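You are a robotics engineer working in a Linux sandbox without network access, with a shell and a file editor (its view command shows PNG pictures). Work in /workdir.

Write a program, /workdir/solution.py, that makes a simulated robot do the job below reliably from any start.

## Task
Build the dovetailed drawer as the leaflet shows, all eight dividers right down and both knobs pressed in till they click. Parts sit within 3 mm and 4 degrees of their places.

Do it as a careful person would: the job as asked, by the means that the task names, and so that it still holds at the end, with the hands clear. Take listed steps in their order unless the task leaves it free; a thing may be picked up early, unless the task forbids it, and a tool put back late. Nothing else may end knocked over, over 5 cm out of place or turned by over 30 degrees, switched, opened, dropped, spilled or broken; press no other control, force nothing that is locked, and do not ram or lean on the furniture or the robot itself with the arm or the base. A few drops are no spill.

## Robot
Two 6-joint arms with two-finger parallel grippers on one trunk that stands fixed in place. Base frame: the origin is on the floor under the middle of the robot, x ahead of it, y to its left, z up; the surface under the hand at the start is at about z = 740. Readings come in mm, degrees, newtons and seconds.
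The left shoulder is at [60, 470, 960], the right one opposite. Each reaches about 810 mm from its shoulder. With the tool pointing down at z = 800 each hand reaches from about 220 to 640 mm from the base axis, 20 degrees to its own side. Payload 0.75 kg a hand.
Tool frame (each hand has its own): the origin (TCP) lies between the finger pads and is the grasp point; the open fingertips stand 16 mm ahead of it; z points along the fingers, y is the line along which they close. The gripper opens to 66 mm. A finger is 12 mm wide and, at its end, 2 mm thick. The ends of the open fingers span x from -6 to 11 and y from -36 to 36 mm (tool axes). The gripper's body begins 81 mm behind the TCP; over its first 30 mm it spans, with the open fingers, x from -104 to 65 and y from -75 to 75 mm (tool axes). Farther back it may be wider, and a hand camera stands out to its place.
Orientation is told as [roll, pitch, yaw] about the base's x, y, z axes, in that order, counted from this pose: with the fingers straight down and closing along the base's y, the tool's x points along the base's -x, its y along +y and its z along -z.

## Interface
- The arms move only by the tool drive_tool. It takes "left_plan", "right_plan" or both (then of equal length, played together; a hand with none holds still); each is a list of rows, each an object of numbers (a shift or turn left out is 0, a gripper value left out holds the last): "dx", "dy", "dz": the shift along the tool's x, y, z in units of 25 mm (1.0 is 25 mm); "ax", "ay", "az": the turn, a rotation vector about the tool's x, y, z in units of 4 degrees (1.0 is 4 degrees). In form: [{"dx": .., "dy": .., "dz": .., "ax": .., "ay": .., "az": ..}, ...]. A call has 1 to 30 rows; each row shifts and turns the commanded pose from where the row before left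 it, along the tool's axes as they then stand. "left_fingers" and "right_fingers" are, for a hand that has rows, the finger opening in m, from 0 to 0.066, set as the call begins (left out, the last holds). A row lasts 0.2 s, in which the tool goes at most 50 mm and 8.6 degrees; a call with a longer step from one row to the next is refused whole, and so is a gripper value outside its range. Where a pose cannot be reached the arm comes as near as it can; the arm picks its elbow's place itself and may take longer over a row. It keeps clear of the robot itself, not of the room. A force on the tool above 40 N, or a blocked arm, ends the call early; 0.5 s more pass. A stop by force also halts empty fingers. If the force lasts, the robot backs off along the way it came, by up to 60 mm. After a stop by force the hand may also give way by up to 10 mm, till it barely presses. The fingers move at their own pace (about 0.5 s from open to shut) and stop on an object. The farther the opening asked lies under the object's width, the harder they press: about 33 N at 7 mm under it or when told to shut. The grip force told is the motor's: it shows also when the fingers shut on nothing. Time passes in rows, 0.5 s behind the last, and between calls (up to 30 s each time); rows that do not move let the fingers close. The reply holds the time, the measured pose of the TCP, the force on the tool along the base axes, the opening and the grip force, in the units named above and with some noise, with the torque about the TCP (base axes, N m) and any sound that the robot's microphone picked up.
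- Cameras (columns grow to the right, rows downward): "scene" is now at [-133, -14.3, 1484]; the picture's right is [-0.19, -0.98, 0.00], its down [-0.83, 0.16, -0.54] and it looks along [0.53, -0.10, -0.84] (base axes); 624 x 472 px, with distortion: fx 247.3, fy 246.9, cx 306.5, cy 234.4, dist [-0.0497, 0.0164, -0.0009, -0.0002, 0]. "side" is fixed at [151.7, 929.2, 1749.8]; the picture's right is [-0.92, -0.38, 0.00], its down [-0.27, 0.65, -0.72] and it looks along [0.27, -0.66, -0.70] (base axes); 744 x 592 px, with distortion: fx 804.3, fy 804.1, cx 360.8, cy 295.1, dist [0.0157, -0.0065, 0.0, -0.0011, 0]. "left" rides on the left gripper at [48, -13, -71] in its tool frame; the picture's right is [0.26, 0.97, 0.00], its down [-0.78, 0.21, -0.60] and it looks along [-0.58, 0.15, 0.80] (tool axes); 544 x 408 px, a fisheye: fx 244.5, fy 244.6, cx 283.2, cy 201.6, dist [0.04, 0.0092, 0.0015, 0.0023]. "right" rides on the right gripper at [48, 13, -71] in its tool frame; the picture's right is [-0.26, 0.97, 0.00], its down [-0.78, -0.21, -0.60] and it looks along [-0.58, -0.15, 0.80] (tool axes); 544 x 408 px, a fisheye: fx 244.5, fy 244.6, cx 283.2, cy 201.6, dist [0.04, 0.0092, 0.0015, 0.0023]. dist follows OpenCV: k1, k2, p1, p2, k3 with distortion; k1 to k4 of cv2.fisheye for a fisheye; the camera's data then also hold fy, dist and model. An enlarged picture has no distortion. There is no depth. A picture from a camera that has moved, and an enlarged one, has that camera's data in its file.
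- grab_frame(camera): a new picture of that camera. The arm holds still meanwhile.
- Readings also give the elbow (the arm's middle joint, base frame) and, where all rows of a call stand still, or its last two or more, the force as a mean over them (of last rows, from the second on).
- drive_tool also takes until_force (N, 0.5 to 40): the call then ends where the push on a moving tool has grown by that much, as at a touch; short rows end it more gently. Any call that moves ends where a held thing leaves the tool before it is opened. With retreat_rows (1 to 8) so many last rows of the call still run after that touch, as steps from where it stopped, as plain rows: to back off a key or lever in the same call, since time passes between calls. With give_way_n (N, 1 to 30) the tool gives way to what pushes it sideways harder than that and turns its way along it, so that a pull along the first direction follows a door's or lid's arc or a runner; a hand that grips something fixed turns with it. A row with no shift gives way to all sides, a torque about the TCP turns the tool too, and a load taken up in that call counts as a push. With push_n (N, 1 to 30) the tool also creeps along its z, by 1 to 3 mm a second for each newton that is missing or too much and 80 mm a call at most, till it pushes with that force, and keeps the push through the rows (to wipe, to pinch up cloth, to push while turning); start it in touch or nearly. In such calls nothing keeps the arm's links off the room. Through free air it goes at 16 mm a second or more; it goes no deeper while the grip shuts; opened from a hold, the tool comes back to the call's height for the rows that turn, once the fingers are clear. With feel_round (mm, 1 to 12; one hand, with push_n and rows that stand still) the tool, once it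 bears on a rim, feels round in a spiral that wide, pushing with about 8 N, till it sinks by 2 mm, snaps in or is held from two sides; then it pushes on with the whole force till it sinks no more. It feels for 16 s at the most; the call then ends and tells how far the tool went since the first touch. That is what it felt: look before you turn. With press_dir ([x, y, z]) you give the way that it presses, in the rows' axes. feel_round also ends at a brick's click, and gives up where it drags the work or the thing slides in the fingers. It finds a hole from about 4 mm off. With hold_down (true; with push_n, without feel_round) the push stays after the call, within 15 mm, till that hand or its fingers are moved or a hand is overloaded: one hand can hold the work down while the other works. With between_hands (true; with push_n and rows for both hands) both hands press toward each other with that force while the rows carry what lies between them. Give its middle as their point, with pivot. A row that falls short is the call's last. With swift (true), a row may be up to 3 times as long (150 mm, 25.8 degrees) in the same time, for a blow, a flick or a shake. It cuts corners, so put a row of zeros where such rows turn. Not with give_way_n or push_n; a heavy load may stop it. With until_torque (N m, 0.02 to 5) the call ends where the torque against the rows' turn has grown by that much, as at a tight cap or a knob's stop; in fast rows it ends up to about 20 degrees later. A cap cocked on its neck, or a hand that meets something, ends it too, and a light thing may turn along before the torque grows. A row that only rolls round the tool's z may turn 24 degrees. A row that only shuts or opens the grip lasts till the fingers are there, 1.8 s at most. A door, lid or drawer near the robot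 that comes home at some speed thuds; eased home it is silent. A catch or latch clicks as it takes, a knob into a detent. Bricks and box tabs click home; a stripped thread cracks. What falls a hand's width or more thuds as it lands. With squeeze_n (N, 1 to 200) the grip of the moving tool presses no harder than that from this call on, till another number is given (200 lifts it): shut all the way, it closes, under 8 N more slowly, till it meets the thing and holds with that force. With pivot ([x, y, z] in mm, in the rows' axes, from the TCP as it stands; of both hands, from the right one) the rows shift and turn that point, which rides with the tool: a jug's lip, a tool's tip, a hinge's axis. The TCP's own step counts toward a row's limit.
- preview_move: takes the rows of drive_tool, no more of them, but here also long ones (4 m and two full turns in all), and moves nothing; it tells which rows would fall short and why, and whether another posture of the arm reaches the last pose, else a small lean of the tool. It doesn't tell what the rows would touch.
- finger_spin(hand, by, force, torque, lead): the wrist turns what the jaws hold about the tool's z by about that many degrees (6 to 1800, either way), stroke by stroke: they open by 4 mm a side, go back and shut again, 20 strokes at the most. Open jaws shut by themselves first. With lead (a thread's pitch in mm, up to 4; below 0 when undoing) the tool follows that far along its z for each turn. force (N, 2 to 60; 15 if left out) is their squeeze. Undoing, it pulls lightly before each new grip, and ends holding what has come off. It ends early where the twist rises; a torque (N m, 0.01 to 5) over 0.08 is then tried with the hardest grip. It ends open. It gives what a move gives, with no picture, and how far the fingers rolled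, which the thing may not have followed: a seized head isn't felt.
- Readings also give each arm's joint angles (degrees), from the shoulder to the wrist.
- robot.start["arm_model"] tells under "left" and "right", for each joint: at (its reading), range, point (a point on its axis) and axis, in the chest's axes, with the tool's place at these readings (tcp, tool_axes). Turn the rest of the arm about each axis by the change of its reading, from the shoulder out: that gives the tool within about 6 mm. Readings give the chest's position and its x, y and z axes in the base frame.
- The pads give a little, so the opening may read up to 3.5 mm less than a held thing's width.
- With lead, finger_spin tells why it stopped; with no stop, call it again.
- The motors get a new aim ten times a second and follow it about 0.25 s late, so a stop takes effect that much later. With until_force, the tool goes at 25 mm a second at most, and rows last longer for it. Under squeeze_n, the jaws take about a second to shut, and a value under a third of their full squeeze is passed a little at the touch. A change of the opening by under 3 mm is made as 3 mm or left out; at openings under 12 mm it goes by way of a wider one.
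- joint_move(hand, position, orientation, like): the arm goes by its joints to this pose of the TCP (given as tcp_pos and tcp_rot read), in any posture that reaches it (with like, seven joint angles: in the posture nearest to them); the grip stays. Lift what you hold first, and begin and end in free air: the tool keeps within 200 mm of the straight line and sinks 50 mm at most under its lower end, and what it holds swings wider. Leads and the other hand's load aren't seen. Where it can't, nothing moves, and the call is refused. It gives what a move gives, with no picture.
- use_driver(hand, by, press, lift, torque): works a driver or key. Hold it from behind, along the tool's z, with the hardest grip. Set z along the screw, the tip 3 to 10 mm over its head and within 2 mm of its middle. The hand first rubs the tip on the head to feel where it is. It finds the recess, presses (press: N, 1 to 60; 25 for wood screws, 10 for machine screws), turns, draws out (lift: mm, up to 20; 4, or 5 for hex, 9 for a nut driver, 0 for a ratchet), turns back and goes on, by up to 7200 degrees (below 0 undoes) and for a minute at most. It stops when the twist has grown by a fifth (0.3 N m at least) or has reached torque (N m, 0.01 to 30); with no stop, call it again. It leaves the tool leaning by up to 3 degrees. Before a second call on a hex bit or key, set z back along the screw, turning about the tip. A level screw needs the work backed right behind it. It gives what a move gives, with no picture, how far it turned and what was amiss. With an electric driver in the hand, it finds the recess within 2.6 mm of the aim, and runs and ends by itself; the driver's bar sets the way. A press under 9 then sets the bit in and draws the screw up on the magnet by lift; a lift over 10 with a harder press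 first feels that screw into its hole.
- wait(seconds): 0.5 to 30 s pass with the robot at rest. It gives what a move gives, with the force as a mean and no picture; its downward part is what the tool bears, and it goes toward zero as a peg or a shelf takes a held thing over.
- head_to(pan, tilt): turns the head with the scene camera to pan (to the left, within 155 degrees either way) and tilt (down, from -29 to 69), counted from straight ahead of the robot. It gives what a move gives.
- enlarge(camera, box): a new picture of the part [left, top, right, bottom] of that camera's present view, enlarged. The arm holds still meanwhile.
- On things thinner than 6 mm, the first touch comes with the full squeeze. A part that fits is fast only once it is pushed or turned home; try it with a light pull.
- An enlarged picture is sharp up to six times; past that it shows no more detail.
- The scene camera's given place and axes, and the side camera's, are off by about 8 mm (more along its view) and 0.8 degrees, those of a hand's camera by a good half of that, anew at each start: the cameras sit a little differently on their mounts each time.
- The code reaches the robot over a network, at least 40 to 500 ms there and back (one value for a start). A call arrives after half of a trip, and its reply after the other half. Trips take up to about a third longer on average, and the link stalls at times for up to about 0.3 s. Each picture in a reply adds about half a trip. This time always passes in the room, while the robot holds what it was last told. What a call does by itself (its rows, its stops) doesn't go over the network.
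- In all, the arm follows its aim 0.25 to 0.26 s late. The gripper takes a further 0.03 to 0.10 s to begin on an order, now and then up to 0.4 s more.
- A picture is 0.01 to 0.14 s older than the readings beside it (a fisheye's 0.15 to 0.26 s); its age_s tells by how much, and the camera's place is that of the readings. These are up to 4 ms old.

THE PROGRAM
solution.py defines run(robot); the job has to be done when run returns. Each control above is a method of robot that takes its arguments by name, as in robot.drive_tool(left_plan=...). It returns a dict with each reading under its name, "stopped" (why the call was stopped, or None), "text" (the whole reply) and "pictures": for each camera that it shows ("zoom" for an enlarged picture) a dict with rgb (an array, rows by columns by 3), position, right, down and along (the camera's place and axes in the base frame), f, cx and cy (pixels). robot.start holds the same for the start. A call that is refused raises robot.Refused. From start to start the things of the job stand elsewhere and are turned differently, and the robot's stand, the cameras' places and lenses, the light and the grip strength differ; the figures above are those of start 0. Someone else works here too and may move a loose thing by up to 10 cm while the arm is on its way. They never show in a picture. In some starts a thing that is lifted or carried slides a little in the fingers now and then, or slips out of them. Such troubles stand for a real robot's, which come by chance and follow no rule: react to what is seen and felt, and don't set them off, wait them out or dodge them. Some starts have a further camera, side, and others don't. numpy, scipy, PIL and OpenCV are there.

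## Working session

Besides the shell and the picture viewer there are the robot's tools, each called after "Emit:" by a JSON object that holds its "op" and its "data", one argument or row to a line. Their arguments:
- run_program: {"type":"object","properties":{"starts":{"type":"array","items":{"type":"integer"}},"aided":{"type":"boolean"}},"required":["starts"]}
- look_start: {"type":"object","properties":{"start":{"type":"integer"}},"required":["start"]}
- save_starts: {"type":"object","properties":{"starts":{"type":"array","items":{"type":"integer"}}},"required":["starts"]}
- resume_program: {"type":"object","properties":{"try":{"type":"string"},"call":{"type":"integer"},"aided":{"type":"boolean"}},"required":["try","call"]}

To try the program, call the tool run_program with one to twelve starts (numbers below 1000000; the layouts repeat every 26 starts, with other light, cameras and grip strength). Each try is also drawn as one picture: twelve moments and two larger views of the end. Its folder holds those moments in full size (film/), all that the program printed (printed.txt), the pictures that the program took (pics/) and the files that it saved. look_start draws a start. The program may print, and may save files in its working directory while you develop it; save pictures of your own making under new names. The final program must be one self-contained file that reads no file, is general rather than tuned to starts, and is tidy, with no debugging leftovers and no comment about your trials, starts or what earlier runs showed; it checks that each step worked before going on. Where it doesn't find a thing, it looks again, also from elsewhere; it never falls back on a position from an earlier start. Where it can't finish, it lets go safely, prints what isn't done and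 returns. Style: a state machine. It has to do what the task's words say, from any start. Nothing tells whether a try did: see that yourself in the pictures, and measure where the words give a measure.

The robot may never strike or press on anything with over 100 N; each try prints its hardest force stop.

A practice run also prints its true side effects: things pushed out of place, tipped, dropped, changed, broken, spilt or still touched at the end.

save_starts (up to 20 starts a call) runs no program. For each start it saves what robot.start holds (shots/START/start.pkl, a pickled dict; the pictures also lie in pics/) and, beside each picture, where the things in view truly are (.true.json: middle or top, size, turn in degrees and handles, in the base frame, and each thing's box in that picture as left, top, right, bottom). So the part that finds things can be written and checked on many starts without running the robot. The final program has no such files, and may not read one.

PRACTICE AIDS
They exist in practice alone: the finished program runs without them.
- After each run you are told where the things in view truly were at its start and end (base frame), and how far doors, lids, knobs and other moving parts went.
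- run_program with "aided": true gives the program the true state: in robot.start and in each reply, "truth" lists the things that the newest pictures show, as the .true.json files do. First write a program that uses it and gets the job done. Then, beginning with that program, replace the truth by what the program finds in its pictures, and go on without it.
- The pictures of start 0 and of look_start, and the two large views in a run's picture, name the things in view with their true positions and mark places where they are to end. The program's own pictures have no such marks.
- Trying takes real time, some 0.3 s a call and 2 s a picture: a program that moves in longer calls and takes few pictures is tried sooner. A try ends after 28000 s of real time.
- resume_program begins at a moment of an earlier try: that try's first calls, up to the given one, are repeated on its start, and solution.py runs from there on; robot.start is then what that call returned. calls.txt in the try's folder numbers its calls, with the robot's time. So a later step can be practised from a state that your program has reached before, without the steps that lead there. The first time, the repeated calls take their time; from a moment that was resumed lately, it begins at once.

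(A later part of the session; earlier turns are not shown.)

```bash
cd /workdir; ls dev; wc -l dev/*.py; cat dev/mk.sh
```

```text
a_head.py
b_shapes.py
c_vision.py
d_arm.py
e_find.py
f_bench.py
g_drag.py
h_grasp.py
i_build.py
mk.sh
mont.py
off.py
old
pr.sh
rs.sh
sum.sh
z_dev.py
z_exp.py
    89 dev/a_head.py
   211 dev/b_shapes.py
   336 dev/c_vision.py
   334 dev/d_arm.py
   251 dev/e_find.py
   288 dev/f_bench.py
    84 dev/g_drag.py
   136 dev/h_grasp.py
   736 dev/i_build.py
     9 dev/mont.py
    76 dev/off.py
   149 dev/z_dev.py
    33 dev/z_exp.py
  2732 total
#!/bin/bash
# mk.sh [extra files] : builds solution.py
cd /workdir/dev; cat [a-y]_*.py "$@" > ../solution.py; python -m py_compile ../solution.py && wc -l ../solution.py
```

```bash
cd /workdir; cat dev/g_drag.py; cat dev/f_bench.py
```

```text
# ---------------------------------------------------------------- sliding the bottom to the work place

def spots(xs, ys, step=30):
    """Points over a rectangle, as complex numbers."""
    x, y = (np.linspace(a, b, int((b - a) / step) + 2) for a, b in (xs, ys))
    return (x[:, None] + 1j * y).ravel()


class Room:
    """The free room round places on the table, which are given as complex numbers."""

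    def __init__(self, bodies):
        taken = TopView.filled([body.corners() for body in bodies], Ground.LOW, Ground.SIZE)
        free, inside = (cv2.distanceTransform(cells, cv2.DIST_L2, 3) for cells in (1 - taken, taken))
        self.map = (free - inside) * TopView.CELL

    def lack(self, places, wanted):
        return np.maximum(wanted - self.map[Ground.cells(np.stack([places.real, places.imag], -1))], 0)


class Sliding:
    """The bottom is too wide to grip. A fingertip presses on it and drags it, and the rest trails behind."""

    TOUCHES = np.array([0, 100, -100, 100 + 60j, 100 - 60j, -100 + 60j, -100 - 60j])
    TRAIL = np.array([1e6, 450, 450, 350, 350, 350, 350])
    RIM = np.array([p for p in spots((-120, 120), (-75, 75), 20) if abs(p.real) > 119 or abs(p.imag) > 74])
    WITH_SIDES = spots((-140, 140), (-84, 84), 14)
    WITH_BOARDS = np.r_[spots((-140, 140), (-95, 95)), spots((-85, 85), (-145, -95))]

    def __init__(self, bench):
        loose = [body for body in bench.bodies if body is not bench.bottom]
        self.room, self.later_room = Room(loose), Room([body for body in loose if body.kind != "side"])
        self.shoulders = np.array([complex(*arm.chain.shoulder[:2]) for arm in bench.rig.arms])
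        self.place, self.yaw = complex(*bench.bottom.T[:2, 3]), yaw_of(bench.bottom.T)

    def site_cost(self, place, yaw):
        """Low where both arms reach all of the drawer, with its face to the right and room round it."""
        yaw = wrap(yaw, np.pi)
        cost = (((place.real - 388) / 12) ** 2 + ((384 - place.real).clip(0) / 5) ** 2 + ((place.imag - 12) / 40) ** 2
                + (yaw / (6 * DEG)) ** 2)
        for room, shape in ((self.room, self.WITH_SIDES), (self.later_room, self.WITH_BOARDS)):
            cost = cost + (room.lack(place[:, None] + np.exp(1j * yaw)[:, None] * shape, 16).max(1) / 4) ** 2
        return cost

    def outcome(self, touches, shifts):
        """The cost of each row of drags, and the bottom's place and yaw after the first of them."""
        count = len(touches)
        place, yaw, cost, first = np.full(count, self.place), np.full(count, self.yaw), np.zeros(count), None
        least = self.room.lack(self.place + np.exp(1j * self.yaw) * self.RIM, 16)
        shares = np.linspace(0, 1, 7)
        for touch, shift in zip(touches.T, shifts.T):
            lever = self.TOUCHES[touch] * np.exp(1j * yaw)
            fingers = (place + lever)[:, None] + shift[:, None] * shares
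            angle = np.angle((lever + 1e-6) * np.conj(shift))[:, None]
            turned = 2 * np.arctan(np.tan(angle / 2) * np.exp(-np.outer(abs(shift) / self.TRAIL[touch], shares))) - angle
            places, yaws = fingers - lever[:, None] * np.exp(1j * turned), yaw[:, None] + turned
            rims = places[..., None] + np.exp(1j * yaws)[..., None] * self.RIM
            crowding = (self.room.lack(rims, 16) - least).max((1, 2)).clip(0) + (215 - rims.real.min((1, 2))).clip(0) / 3
            reach = abs(fingers[:, :, None] - self.shoulders).max(1).min(1)
            strain = (reach - 630).clip(0) / 10 + (272 - fingers.real.min(1)).clip(0) / 4 + self.room.lack(fingers, 45).max(1) / 3
            cost += (crowding / 3) ** 2 + (strain ** 2 + 1 + abs(shift) / 150) * (abs(shift) > 1)
            place, yaw = places[:, -1], yaws[:, -1]
            first = first or (place, yaw)
        return cost + self.site_cost(place, yaw), first

    def plan(self):
        """The next drag (from, to, and the pose to be expected), or None if the bottom lies well."""
        dice, count = np.random.default_rng(0), 1200
        touches = dice.integers(len(self.TOUCHES), size=(count, 3))
        used = np.arange(3) <= dice.integers(3, size=(count, 1))
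        shifts = dice.normal(size=(count, 3, 2)) @ (70, 70j) * used
        for spread in np.geomspace(50, 4, 16):
            best = np.argsort(self.outcome(touches, shifts)[0] + dice.uniform(0, spread / 5, count))[np.arange(count) % 150]
            touches, shifts = touches[best], shifts[best]
            shifts[150:] += dice.normal(size=(count - 150, 3, 2)) @ (spread, spread * 1j) * (shifts[150:] != 0) / 2
        costs, (places, yaws) = self.outcome(touches, shifts)
        k = np.argmin(costs)
        if self.site_cost(np.array([self.place]), np.array([self.yaw]))[0] < costs[k] + 1.5:
            return None
        start = self.place + self.TOUCHES[touches[k, 0]] * np.exp(1j * self.yaw)
        ends = [np.array([p.real, p.imag, TABLE + FLOOR]) for p in (start, start + shifts[k, 0])]
        return *ends, flat(places[k].real, places[k].imag, TABLE, yaws[k])


# ---------------------------------------------------------------- what stands on the table

BOARDS, DIVIDERS = ("side", "back", "face"), ("long", "short")
GROOVES = dict(side=LONG_AT, back=SHORT_AT, face=SHORT_AT)
HOSTS = dict(side=["bottom"], back=["side"], face=["side"], knob=["face"], long=["side"], short=["back", "face"])
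HEAD_POSES = ((0, 52), (8, 44), (-8, 58))
SLIP = leeway(np.array([3, 0, 3]), np.array([0, 3, 0]))
SIDE_PLAY = leeway(np.array([0.6, 0, 0]))
BOARD_PLAY = leeway(np.array([0, 0.5, 0]), np.array([0, 0, 0.1]))
GIVE = leeway(np.array([0.5, 0.3, 0.5]), np.array([0.3, 0.4, 0.3]))


def stand(kind, place=(0, 0, 0)):
    return Body(kind, flat(*(EZ * TABLE + place)))


def brightness(views, body):
    """Of the top of a board."""
    points = carry(body.T, [(x, 0, WALL) for x in range(-90, 91, 10)])
    seen = [view.colours(view.pixels(points)[None])[0][view.inside(view.pixels(points))] for view in views]
    return np.median(np.vstack(seen).sum(1))


def face_right_way(views, board):
    """Turns a standing board end for end if the grooves show in the other rim of its top."""
    rim = THICKNESS[board.kind] / 2 - 1.5
    points = carry(board.T, [(x + step, y, WALL) for x in GROOVES[board.kind] for y in (rim, -rim) for step in (-8, 0, 8)])
    contrast = np.zeros(2)
    for view in views:
        uv = view.pixels(points).reshape(-1, 6, 2)
        seen = (view.inside(uv, 2) & (view.hits(view.screens, points) > 1).reshape(-1, 6)).all(1)
        rgb = view.colours(uv)[seen].reshape(-1, 2, 3, 3)
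        contrast += np.linalg.norm(rgb[:, :, 1] - rgb[:, :, ::2].mean(2), axis=2).sum(0)
    if contrast[1] > contrast[0]:
        board.T = board.T @ flat(0, 0, 0, np.pi)


def lie_right_way(views, board, others):
    """Turns a lying board over if its plain face shows grooves, or its grooved face shows none."""
    evidence, side = 0, np.sign(board.T[2, 1])
    for view in views:
        for x in GROOVES[board.kind]:
            points = carry(board.T, box(x + np.arange(-8, 9), [side * THICKNESS[board.kind] / 2], range(16, 50, 4)))
            uv = view.pixels(points).reshape(17, -1, 2)
            seen = (view.inside(uv, 2) & (view.hits(view.screens + others, points) > 1).reshape(17, -1)).all(0)
            if seen.sum() > 2:
                light = np.log(np.median(view.colours(uv)[:, seen].sum(2), axis=1) + 60)
                evidence += min(np.abs(light[2:] - light[:-2]).max(), 0.24) - 0.12
    if evidence * side < 0:
        board.T = board.T @ about(board.solid.middle, EX * np.pi)


class Bench:
    """Keeps track of all parts by looking."""

    def __init__(self, rig):
        self.rig = rig
        self.bottom, self.back, self.face = stand("bottom"), stand("back"), stand("face")
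        self.sides = [stand("side"), stand("side")]
        self.longs = [stand("long", (0, y, SLOT_FLOOR)) for y in slots(3)]
        self.shorts = [stand("short", (0, y, SLOT_FLOOR)) for y in slots(5)]
        self.knobs = [stand("knob", cradle) for cradle in CRADLES]
        # Things that stand on the table by themselves, each followed by what it carries.
        self.groups = [[stand("short_holder")] + self.shorts, [stand("long_holder")] + self.longs, [self.bottom],
                       [self.back], [self.face], self.sides[:1], self.sides[1:], [stand("tray")] + self.knobs]
        self.bodies = [body for group in self.groups for body in group]
        self.camera = self.whole = self.table_rim = None
        self.surveyed, self.head_turns = False, 0
        self.built, self.confirmed, self.bottom.place = self.group_of(self.bottom), set(), np.eye(4)
        # Parts that have fallen or were set down: strays lie anyhow at a known place, lost ones are yet to be found.
        self.strays, self.lost = [], []

    def group_of(self, body):
        return next(group for group in self.groups if body in group)

    def seat(self, kind, place):
        """The true pose of a place in the drawer: each of its ends lies where the part that takes it stands."""
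        ends, half = [], SOLIDS[kind].high[0]
        for end in carry(place, [(-half, 0, 0), (half, 0, 0)]):
            host = min((body for body in self.built if body.kind in HOSTS[kind]),
                       key=lambda body: np.linalg.norm(body.place[:3, 3] - end))
            ends.append(carry(host.T @ inverse(host.place), end))
        x, y, _ = ends[1] - ends[0]
        return flat(*np.mean(ends, axis=0)[:2], TABLE + place[2, 3], np.arctan2(y, x))

    def aim_head(self):
        """Each call takes the head to another of its poses."""
        pan, tilt = HEAD_POSES[self.head_turns % len(HEAD_POSES)]
        self.head_turns += 1
        self.rig.call("head_to", pan=pan, tilt=tilt)
        picture = self.rig.picture("scene")
        self.camera = Frame(camera_pose(picture))
        self.whole = View(picture, self.camera)

    def zoom(self, points):
        """An enlarged view from the head that takes in these points."""
        uv, size = self.whole.pixels(np.array(points, float)), np.array([self.whole.width, self.whole.height])
        half = size / 2 * np.clip((np.ptp(uv, axis=0) / size).max(), 1 / 6, 1)
        middle = np.clip((uv.min(0) + uv.max(0)) / 2, half, size - half)
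        picture = self.rig.picture("scene", np.r_[middle - half, middle + half].round())
        return View(picture, self.camera, [Body("deck", np.eye(4), DECK)] + self.rig.left.bodies() + self.rig.right.bodies())

    def zoom_on(self, bodies, margin=12):
        return self.zoom(np.vstack([body.corners(margin) for body in bodies]))

    def zoom_round(self, body, reach):
        centre, size = body.centre()[:2], reach + np.linalg.norm(body.solid.high[:2])
        return self.zoom(box(*np.c_[centre - size, centre + size], (TABLE, TABLE + WALL)))

    def hand_view(self, arm):
        picture = self.rig.picture(arm.hand)
        arm.read_camera(camera_pose(picture))
        giver = arm.other.bodies() if arm.other.held else []
        return View(picture, Frame(arm.pose @ arm.mount), arm.fingers(arm.pose) + giver)

    def survey(self):
        """Finds everything on the table; the first time, also the true height and tilt of the head's camera."""
        first = not self.surveyed
        if first:
            self.aim_head()
        views = [self.zoom(box((225, 900), ys, (TABLE, TABLE + WALL))) for ys in ((190, 660), (-235, 235), (-660, -190))]
        top, found = TopView(views, (230, -660), (840, 660)), []
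        self.table_rim = top.table_rim
        for part in list(self.strays):
            self.lose(part)
        for group in list(self.groups):
            last, others = group[0].T, found if first else [body for body in self.bodies if body not in group]
            if find(top, group, others, 6, 20 * first, known=not first, turnable=first or group is not self.built) < 0.47:
                if first:
                    raise Trouble(f"no {group[-1].kind} is to be seen")
                put(group, last)
                if group[0].kind in BOARDS:
                    self.lose(group[0])
            found += group
        both_stand = [self.back] in self.groups and [self.face] in self.groups
        if both_stand and brightness(views, self.back) < brightness(views, self.face):
            self.back.T, self.face.T = self.face.T, self.back.T
        fit = Fit(views, found)
        if first:
            fit.free([self.camera], self.camera.T, leeway(np.array([8, 8, 20]), 0.8))
        for group in self.groups:
            fit.slide(group, 30, 4)
        fit.refine((5, 4, 3, 2, 1, 0.8))
        for group in self.groups:
            if group[0].kind in BOARDS:
                face_right_way(views, group[0])
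        self.surveyed = True
        return fit

    def anchor(self):
        """Shifts the head's camera, and all that it has seen, to where the arms' readings have them."""
        shift = np.mean([arm.chain.tool(q)[:3, 3] - arm.calibration.tool(q)[:3, 3]
                         for arm in self.rig.arms for q in [arm.calibration.last]], axis=0) * (1, 1, 0)
        for thing in self.bodies + [self.camera]:
            thing.T = pose(shift) @ thing.T
        for arm in self.rig.arms:
            arm.calibration.state[:3] += shift
        self.table_rim = self.table_rim + shift[:2]

    def locate(self, group, reach):
        """Searches for a thing round its last place, with the head's camera."""
        centre = group[0].T[:2, 3]
        top = TopView([self.zoom_round(group[0], reach)], centre - reach, centre + reach, self.table_rim)
        if find(top, group, [body for body in self.bodies if body not in group], 3, known=True, turnable=False) < 0.45:
            raise Trouble(f"the {group[0].kind} is not where it should be")

    def look(self, arm, focus=(), doubts=None, need=()):
        """Looks with the hand, and with the head at the focus; fits the hand, its load and the things near it.

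        Doubts give wider freedoms to some bodies, in their own axes. The focus, the load and the needed bodies must show."""
        views, doubts = [self.hand_view(arm)], doubts or {}
        if focus:
            views.append(self.zoom_on(focus))
        tool, load = arm.pose, [arm.held] if arm.held else []
        pads = tool @ pose(EZ * (TIP - 4))
        if load:
            self.refit_load(views[:1], arm.held, pads)
        near = [b for b in self.bodies if np.linalg.norm((b.T - tool)[:2, 3]) < 310 or b in focus]
        fit = Fit(views, near, self.bodies)
        hand = fit.free([views[0].camera] + views[0].screens + load, pose(tool[:3, 3]), arm.calibration.doubt(arm.q))
        groups = sorted((group for group in self.groups if any(body in near for body in group)),
                        key=lambda group: min(np.linalg.norm(body.T[:3, 3] - tool[:3, 3]) for body in group))
        for group in groups[:1]:
            fit.slide(group, 2, 0.7)
        for body, freedoms in doubts.items():
            fit.free([body], body.T @ pose(body.solid.middle), freedoms)
        coarse = len(fit.value)
        for group in groups[1:]:
            fit.slide(group, 2, 0.7)
        fit.solve(coarse)
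        for wall in self.built:
            if wall.kind in BOARDS and wall in self.confirmed:
                fit.free([wall], wall.T, SIDE_PLAY if wall.kind == "side" else BOARD_PLAY)
        if load:
            motion = arm.held.T @ inverse(fit.home[arm.held])
            if focus:
                self.refit_load(views, arm.held, motion @ pads)
            fit.home[arm.held] = inverse(motion) @ arm.held.T
            fit.free(load, pads, GIVE)
        fit.refine((1.2, 0.8))
        standing = [body for body in focus if body not in load]
        for bodies, least in ((standing, 0.42), (load, 0.3), (need, 0.32), (near, 0.3)):
            if bodies and fit.placed(bodies, self.loose_axes(bodies[0])) < least * clarity(bodies[0]):
                fit.undo()
                raise Missing(f"the {bodies[0].kind} is not where it should be")
        arm.calibration.learn(views[0].camera.T @ inverse(arm.mount), fit.covariance[hand, hand])
        for holder in self.rig.arms:
            if holder.held:
                holder.grip = inverse(holder.pose) @ holder.held.T
        self.settle([body for body in self.confirmed if body not in doubts])
        return fit

    def loose_axes(self, body):
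        """The axes along which a body's place has to be seen; the walls fix a divider between them lengthwise."""
        inside = (np.abs(carry(inverse(self.bottom.T), body.centre())) < (SIDE_AT, SHOULDER, WALL)).all()
        return (1,) if inside and body.kind in DIVIDERS else (0, 1)

    def refit_load(self, views, part, pads):
        """Finds how far a held part has slid between the pads; with two views, also how far it has swung down."""
        swings = [lifted(about(pads[:3, 3], pads[:3, 1] * angle * DEG) @ part.T, -10) for angle in range(-60, 61, 10)]
        stages = [(1, [part.T], 0.47), (4, [part.T], 0.5 * clarity(part)), (2, swings * (len(views) > 1), 0)]
        results = []
        for stage, (scale, starts, enough) in enumerate(stages):
            for start in starts:
                part.T, fit = start, Fit(views, [part], self.bodies)
                fit.free([part], pads, SLIP * scale)
                placed = fit.solve(bias=0.02).placed([part])
                results.append((placed + fit.support()[0] - 0.05 * stage, placed, part.T))
            _, placed, part.T = max(results, key=lambda result: result[0])
            if placed > enough:
                break

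    def settle(self, bodies):
        """Once the four walls stand, the other parts of the drawer go by them."""
        if self.face in self.confirmed:
            ends = [(inverse(self.bottom.T) @ board.T - board.place)[1, 3] for board in (self.back, self.face)]
            self.bottom.T = self.bottom.T @ pose(EY * np.mean(ends))
        for body in bodies:
            if body.kind in ("knob", "long", "short"):
                body.T = self.seat(body.kind, body.place)

    def confirm(self, part):
        """The part is home; a wall keeps only its play across the drawer."""
        self.confirmed.add(part)
        if part.kind in BOARDS:
            home = self.bottom.T @ part.place if part.kind == "side" else self.seat(part.kind, part.place)
            home = flat(*(self.bottom.T @ part.place)[:3, 3], yaw_of(home))
            across = self.bottom.T[:3, 1]
            part.T = pose(across * (across @ (part.T - home)[:3, 3])) @ home
        self.settle([part])

    def slack(self):
        """How much farther apart the back and the face stand than the bottom is wide."""
        return (inverse(self.face.T) @ self.back.T)[1, 3] - 2 * SHOULDER - (THICKNESS["back"] + THICKNESS["face"]) / 2

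    def take_out(self, part):
        """The part no longer stands where it stood."""
        self.confirmed.discard(part)
        for group in self.groups + [self.strays, self.lost]:
            if part in group:
                group.remove(part)
        self.groups = [group for group in self.groups if group]

    def lose(self, part):
        self.take_out(part)
        self.bodies = [body for body in self.bodies if body is not part]
        self.lost.append(part)

    def add_stray(self, part):
        self.take_out(part)
        self.bodies = [body for body in self.bodies if body is not part] + [part]
        self.groups.append([part])
        self.strays.append(part)

    def free_places(self, part):
        """Poses in which the part could stand clear of all else; those that are near to both arms come first."""
        others = [body for body in self.bodies if body is not part]
        room, outline = Room(others), spots(*np.c_[part.solid.low, part.solid.high][:2], 15)
        places = [tray.T @ pose(cradle) for tray in others for cradle in CRADLES if (tray.kind, part.kind) == ("tray", "knob")]
        places = [T for T in places if not overlap(Body(part.kind, T), others)]
        for spot in sorted(spots((280, 520), (-440, 440), 20), key=lambda spot: abs(spot - 250)):
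            for yaw in np.arange(8) * np.pi / 4:
                points = spot + np.exp(1j * yaw) * outline
                if points.real.min() > 230 and not room.lack(points, 15).any():
                    places.append(flat(spot.real, spot.imag, TABLE - part.solid.low[2], yaw))
        return places
```

```bash
cd /workdir; cat dev/i_build.py | sed -n 1,330p
```

```text
# ---------------------------------------------------------------- the job

class Job:
    """A seat in the drawer, given in the bottom's frame, and the part that is to go there."""

    def __init__(self, name, kind, place):
        self.name, self.kind, self.place = name, kind, place
        self.part = self.grasp = self.origin = None
        self.flip = np.eye(4)
        self.troubles = self.misses = self.mends = self.stopovers = 0
        self.clicked = False


def leaflet():
    """The seats in the leaflet's order. The face goes to the robot's right."""
    quarter, front = np.pi / 2, SHOULDER + THICKNESS["face"]
    return ([Job("the far side", "side", flat(SIDE_AT, 0, 0, quarter)),
             Job("the near side", "side", flat(-SIDE_AT, 0, 0, -quarter)),
             Job("the back", "back", flat(0, SHOULDER + THICKNESS["back"] / 2, 0, np.pi)),
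             Job("the face", "face", flat(0, -SHOULDER - THICKNESS["face"] / 2, 0))]
            + [Job(f"knob {k + 1}", "knob", flat(x, -front, HOLE_HEIGHT, quarter)) for k, x in enumerate((HOLE_AT, -HOLE_AT))]
            + [Job(f"long divider {k + 1}", "long", flat(0, y, FLOOR)) for k, y in enumerate(LONG_AT)]
            + [Job(f"short divider {k + 1}", "short", flat(x, 0, FLOOR, quarter)) for k, x in enumerate(SHORT_AT[::-1])])


class Builder:
    """The state machine: each state does a step, checks it, and returns the next state."""

    MOST_TROUBLES, MOST_MENDS, MOST_DRAGS, MOST_STOPOVERS = 12, 4, 12, 4

    def __init__(self, robot):
        self.rig = Rig(robot)
        self.bench = Bench(self.rig)
        self.jobs, self.done, self.doubtful, self.arm, self.drags = leaflet(), [], [], None, 0
        self.calibrated = self.sited = self.inspected = False

    def step(self, state):
        """Runs a state and gives the next. Trouble leads to recovery, and too much of it with one part to the end."""
        try:
            following = state()
        except (Trouble, ValueError, ArithmeticError, LookupError, cv2.error) as trouble:
            print(f"{self.job.name}: {trouble}")
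            self.job.troubles += 1
            self.job.misses = self.job.misses + 1 if isinstance(trouble, Missing) else 0
            following = self.recover
        if state == self.give_up:
            return None
        return following if self.job.troubles <= self.MOST_TROUBLES else self.give_up

    # ---- helpers

    @property
    def job(self):
        return self.jobs[0] if self.jobs else self.done[-1]

    @property
    def seat(self):
        return self.bench.seat(self.job.kind, self.job.place) @ self.job.flip

    @property
    def lead(self):
        return self.job.grasp.lead

    def use(self, arm):
        """Sends the other arm out of the way."""
        for other in self.rig.arms:
            if other is not arm and not other.held:
                other.withdraw()
        self.arm = arm
        return arm

    def plan(self, part, job, arms=None, obstacles=()):
        points = edge_points(self.bench.bodies + list(obstacles), part)
        return Grasp.plan(arms or self.rig.arms, part, self.bench.seat(job.kind, job.place), points, job.stopovers)

    def before_grasp(self, distance):
        """The hand comes straight down on a part that stands, and along its fingers on a stray."""
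        T = self.job.part.T @ self.job.grasp.hold
        return T @ pose(-EZ * distance) if self.job.part in self.bench.strays else lifted(T, distance)

    def tool_for(self, shift=(0, 0, 0), pitch=0.0):
        """The tool's pose at which the held part lies at its seat, shifted and pitched in the seat's axes."""
        return self.seat @ pose(shift, turn(EY * pitch)) @ inverse(self.arm.grip)

    def offset(self):
        """Where the part lies from its seat, in the seat's axes."""
        T = inverse(self.seat) @ self.job.part.T
        return np.r_[T[:3, 3], turn_of(T)]

    def end_heights(self):
        """How high the part's two ends stand over its seat."""
        half = min(self.job.part.solid.high[0], SIDE_AT)
        return carry(inverse(self.seat) @ self.job.part.T, [(-half, 0, 0), (half, 0, 0)])[:, 2]

    def on_tails(self):
        """Whether the part is a board that has taken both tails; lifting it then would lift the drawer."""
        return (self.job.kind in ("back", "face") and np.linalg.norm(self.offset()[:2]) < 8
                and self.end_heights().max() < WALL - 4)

    def at_seat(self):
        """Whether the part is at its seat, or some of the way down to it."""
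        offset = self.offset()
        return (np.linalg.norm(offset[:2]) < 14 and np.linalg.norm(offset[3:]) < 10 * DEG
                and abs(offset[2]) < self.job.part.solid.high[2] - 4)

    def move(self, shift, step=2.0, learning=0.0):
        """Moves the held part to a place near its seat; gives where it has got to."""
        self.arm.line(self.tool_for(shift), step, learning=learning)
        return self.offset()

    def home_in(self, via, shift, tolerance=0.5):
        self.arm.home_in(self.tool_for(via), self.tool_for(shift), tolerance)

    def look(self):
        """Looks at the held part and the drawer; gives where the part lies from its seat."""
        self.bench.look(self.arm, [self.job.part] + self.bench.built)
        return self.offset()

    def lower(self, heights, across=0.0):
        """Slides the held part down in stages, and wiggles it where it does not follow."""
        for height in heights:
            wiggle = ((0, 0), (0, 1.5), (0, -1.5), (2, 0), (-2, 0), (0, 0))
            if all(self.move((x, across + y, height), 4)[2] > max(height, 0) + 5 for x, y in wiggle):
                raise Trouble("it sticks on the way down")

    def approach(self, body, holds, opening):
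        """Takes an empty hand over the easiest of these tool poses, which are in the body's axes; gives it."""
        points = edge_points(self.bench.bodies, body)

        def cost(arm, hold):
            room = clearance(body.T @ hold, [opening], points)[0]
            return arm.strain(body.T @ hold, 60) + slant(hold) + (max(0, 3 - room) / 2) ** 2 + 3 * (arm is not self.arm)

        arm, hold = min(((arm, hold) for arm in self.rig.arms for hold in holds), key=lambda option: cost(*option))
        self.use(arm).travel(arm.overhead(body.T @ hold), opening)
        arm.jump(arm.planned)
        self.bench.look(arm, self.bench.built, need=[body])
        return hold

    def drag(self, part, start, end, force):
        """The shut fingers press on a part at one point, and draw it to another."""
        reach = {arm: max(np.linalg.norm((p - arm.chain.shoulder)[:2]) for p in (start, end)) for arm in self.rig.arms}
        arm = self.use(min(reach, key=lambda arm: reach[arm] - 25 * (arm is self.arm)))
        outward = np.arctan2(*((start + end) / 2 - arm.chain.shoulder)[1::-1])
        touch = inverse(part.T) @ pose(start, pointing_out(outward, reach[arm])) @ pose(-EZ * TIP)
        arm.travel(arm.overhead(part.T @ touch), opening=0)
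        self.bench.look(arm, [part])
        arm.line(lifted(part.T @ touch, 12))
        arm.line(lifted(part.T @ touch, 3), 5, learning=0)
        arm.send([arm.aim] * 4, push_n=force)
        shares = np.linspace(0, 1, int(np.linalg.norm(end - start) / 8) + 3)[1:]
        arm.send([pose((end - start) * share) @ arm.aim for share in np.r_[shares, 1]], push_n=force)
        arm.back_off(EZ * 100)

    # ---- making ready

    def begin(self):
        for arm in self.rig.arms:
            arm.jump(arm.rest)
        return self.survey

    def survey(self):
        for arm in self.rig.arms:
            arm.withdraw()
        last = self.bench.bottom.T
        self.bench.survey()
        if len(self.bench.built) == 1 and apart(last, self.bench.bottom.T)[0] > 15:
            self.sited = False
        if self.arm and self.arm.held:
            return self.bring if self.sited else self.stop_over
        return self.choose if self.calibrated else self.calibrate

    def calibrate(self):
        """Each hand looks over the parts from two places; then all that the head has seen is tied to the arms."""
        for arm in self.rig.arms:
            x, y, _ = self.bench.bottom.T[:3, 3]
            for back, aside, height, yaw in ((150, 170, 190, -10), (110, 110, 130, -35)):
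                place = flat(max(x - back, 310), y + arm.side * aside, TABLE + height, arm.side * yaw * DEG)
                self.use(arm).travel(place @ pose(axes=DOWN), 66)
                self.bench.look(arm)
        self.bench.anchor()
        self.calibrated = True
        return self.slide_bottom

    def slide_bottom(self):
        bottom, drag = self.bench.bottom, Sliding(self.bench).plan()
        if drag is None or self.drags >= self.MOST_DRAGS:
            bottom.T, self.sited = flat(*bottom.T[:3, 3], wrap(yaw_of(bottom.T), np.pi)), True
            return self.choose
        self.drags += 1
        start, end, expected = drag
        self.drag(bottom, start, end, 12)
        bottom.T = expected
        self.bench.locate([bottom], 60)
        return self.slide_bottom

    # ---- fetching a part

    def choose(self):
        job, bench = self.job, self.bench
        if bench.lost:
            return self.search
        if not self.sited:
            return self.slide_bottom
        if not self.jobs:
            return self.inspect
        if job.part in bench.built:
            return self.revisit
        loose = [part for part in bench.bodies if part.kind == job.kind and part not in bench.built]
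        strays = [part for part in loose if part in bench.strays]
        for part in strays:
            if not self.plan(part, job).cramped:
                return self.plan_grasp([part])
        if len(strays) == len(loose) and job.kind != "knob" and abs(strays[0].T[2, 1]) > 0.9:
            job.part = strays[0]
            return self.draw_clear
        return self.plan_grasp([part for part in loose if part not in strays] or strays)

    def draw_clear(self):
        """A part lies too close to something for the fingers to get round it: it is drawn to where there is room."""
        part, bench = self.job.part, self.bench
        others = [body for body in bench.bodies if body is not part]
        room = Room([body for body in others if body.corners()[:, 2].max() > part.centre()[2]])
        rim = carry(part.T, box(np.linspace(-1, 1, 25) * part.solid.high[0], [0], (0, part.solid.high[2]))) @ (1, 1j, 0)
        shifts = np.outer((20, 35, 50, 70), np.exp(1j * np.arange(16) * np.pi / 8)).ravel()
        ways = rim + shifts[:, None, None] * np.linspace(0, 1, 6)[:, None]
        reach = np.min([abs(rim.mean() + shifts - complex(*arm.chain.shoulder[:2])) for arm in self.rig.arms], axis=0)
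        costs = (room.lack(ways[:, -1], 25).mean(1) + (room.lack(ways, 2) - room.lack(rim, 2)).max((1, 2))
                 + (240 - ways.real.min((1, 2))).clip(0) + (reach - 560).clip(0) / 15 + abs(shifts) / 30)
        shift = shifts[costs.argmin()]
        start, shift = part.centre() + EZ * THICKNESS[part.kind] / 2, np.array([shift.real, shift.imag, 0])
        self.job.troubles += 1
        self.drag(part, start, start + shift, 8)
        part.T = pose(shift) @ part.T
        bench.lose(part)
        return self.search

    def plan_grasp(self, parts):
        """Takes the part that is easiest to bring; of two, it also minds which is left for the next seat."""
        grasps = [self.plan(part, self.job) for part in parts]
        costs = np.array([1.1 * grasp.cost for grasp in grasps])
        if len(parts) == 2:
            costs += [self.plan(part, self.jobs[1]).cost for part in parts[::-1]]
        self.job.grasp, self.job.part = grasps[costs.argmin()], parts[costs.argmin()]
        if self.job.grasp.arm is None:
            raise Missing("no hand can take it")
        return self.reach

    def reach(self):
        part, grasp = self.job.part, self.job.grasp
        arm, stray = self.use(grasp.arm), part in self.bench.strays
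        arm.travel(arm.overhead(self.before_grasp(70 * stray)), grasp.opening)
        arm.jump(arm.planned)
        doubts = {part: leeway(5, 3) if arm.other.held else leeway(2, 1.5)} if stray else {}
        self.bench.look(arm, self.bench.group_of(part), doubts, [part])
        return self.take

    def take(self):
        arm, job, part, bench = self.arm, self.job, self.job.part, self.bench
        if part in bench.strays:
            distance, doubt = 32, leeway(1.5, 0.7)
        else:
            distance = part.corners()[:, 2].max() + 6 - arm.lowest(self.before_grasp(0))
            doubt = leeway(np.array([1.5, 0.5, 0]), np.array([0, 0, 0.3]))
        arm.line(self.before_grasp(distance), 10)
        bench.look(arm, doubts={part: doubt}, need=bench.group_of(part))
        arm.home_in(self.before_grasp(7), self.before_grasp(job.troubles % 3), 1.4, 3)
        if (arm.pose - arm.planned)[2, 3] > 7:
            raise Missing("the fingers don't come down round it")
        arm.set_fingers(0)
        if not arm.grips(part):
            raise Missing("the fingers have missed it")
        bench.take_out(part)
        arm.held, arm.grip, job.misses = part, inverse(job.grasp.hold), 0
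        if arm.other.held:
            arm.other.held = None
            arm.other.set_fingers(66)
            arm.other.line(arm.other.planned @ pose(-EZ * 50), 5)
            bench.look(self.use(arm))
            return self.bring
        job.origin = part.T
        return self.lower_board if self.on_tails() else self.lift

    def lift(self):
        """Lifts the part and looks how it hangs. One that has swung down in the fingers is put back, to be taken anew."""
        arm, part, grip, height = self.arm, self.job.part, self.arm.grip, self.arm.planned[2, 3]
        self.lift_out()
        with suppress(Missing):
            if self.bench.look(arm, [part]).placed([part]) > 0.4 * clarity(part) and apart(grip, arm.grip)[1] < 15 * DEG:
                return self.bring
        arm.grip = grip
        arm.line(lifted(arm.planned, height + 2 - arm.planned[2, 3]), 4, learning=0)
        arm.set_fingers(self.job.grasp.opening)
        raise Trouble("it does not hang in the fingers as it was taken")

    def lift_out(self):
        """Lifts the held part; a side or a knob at its seat is first drawn back."""
        arm, outward = self.arm, dict(side=-EY, knob=-EX).get(self.job.kind)
        if outward is not None and np.linalg.norm(self.offset()[:3]) < 14:
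            arm.line(pose(self.seat[:3, :3] @ outward * 16) @ arm.pose, 3, learning=0)
        arm.line(arm.overhead(arm.pose), 10, learning=0)

    def bring(self):
        arm, job = self.use(self.arm), self.job
        job.grasp, job.flip = Grasp(arm, job.part, inverse(arm.grip)), np.eye(4)
        if not job.grasp.from_top:
            return self.hand_over
        limit = Grasp.STOPOVER * (1.3 + job.stopovers)
        if job.grasp.plan_seating(self.seat, edge_points(self.bench.bodies, job.part), limit) >= limit:
            return self.stop_over
        job.flip = job.grasp.flip
        arm.travel(arm.overhead(self.tool_for(Grasp.LANDINGS[job.kind])))
        self.look()
        if apart(inverse(job.grasp.hold), arm.grip)[1] > 10 * DEG:
            raise Trouble("it has turned in the fingers")
        return dict(side=self.stand_side, back=self.start_board, face=self.start_board, knob=self.start_knob,
                    long=self.start_divider, short=self.start_divider)[job.kind]

    def hand_over(self):
        """A part that was taken by its edges or its foot is held out, so that the other hand can take its top."""
        giver, taker, part = self.arm, self.arm.other, self.job.part
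        self.job.troubles += 1

        def cost(T):
            given, taken = T @ inverse(giver.grip), [T @ flat(0, 0, WALL, yaw) @ pose(axes=DOWN) for yaw in (0, np.pi)]
            return (giver.strain(given) + min(map(taker.strain, taken)) + (slant(given) ** 2 + slant(taken[0]) ** 2) / 10
                    + 10 * given[1, 2] * giver.side)
```

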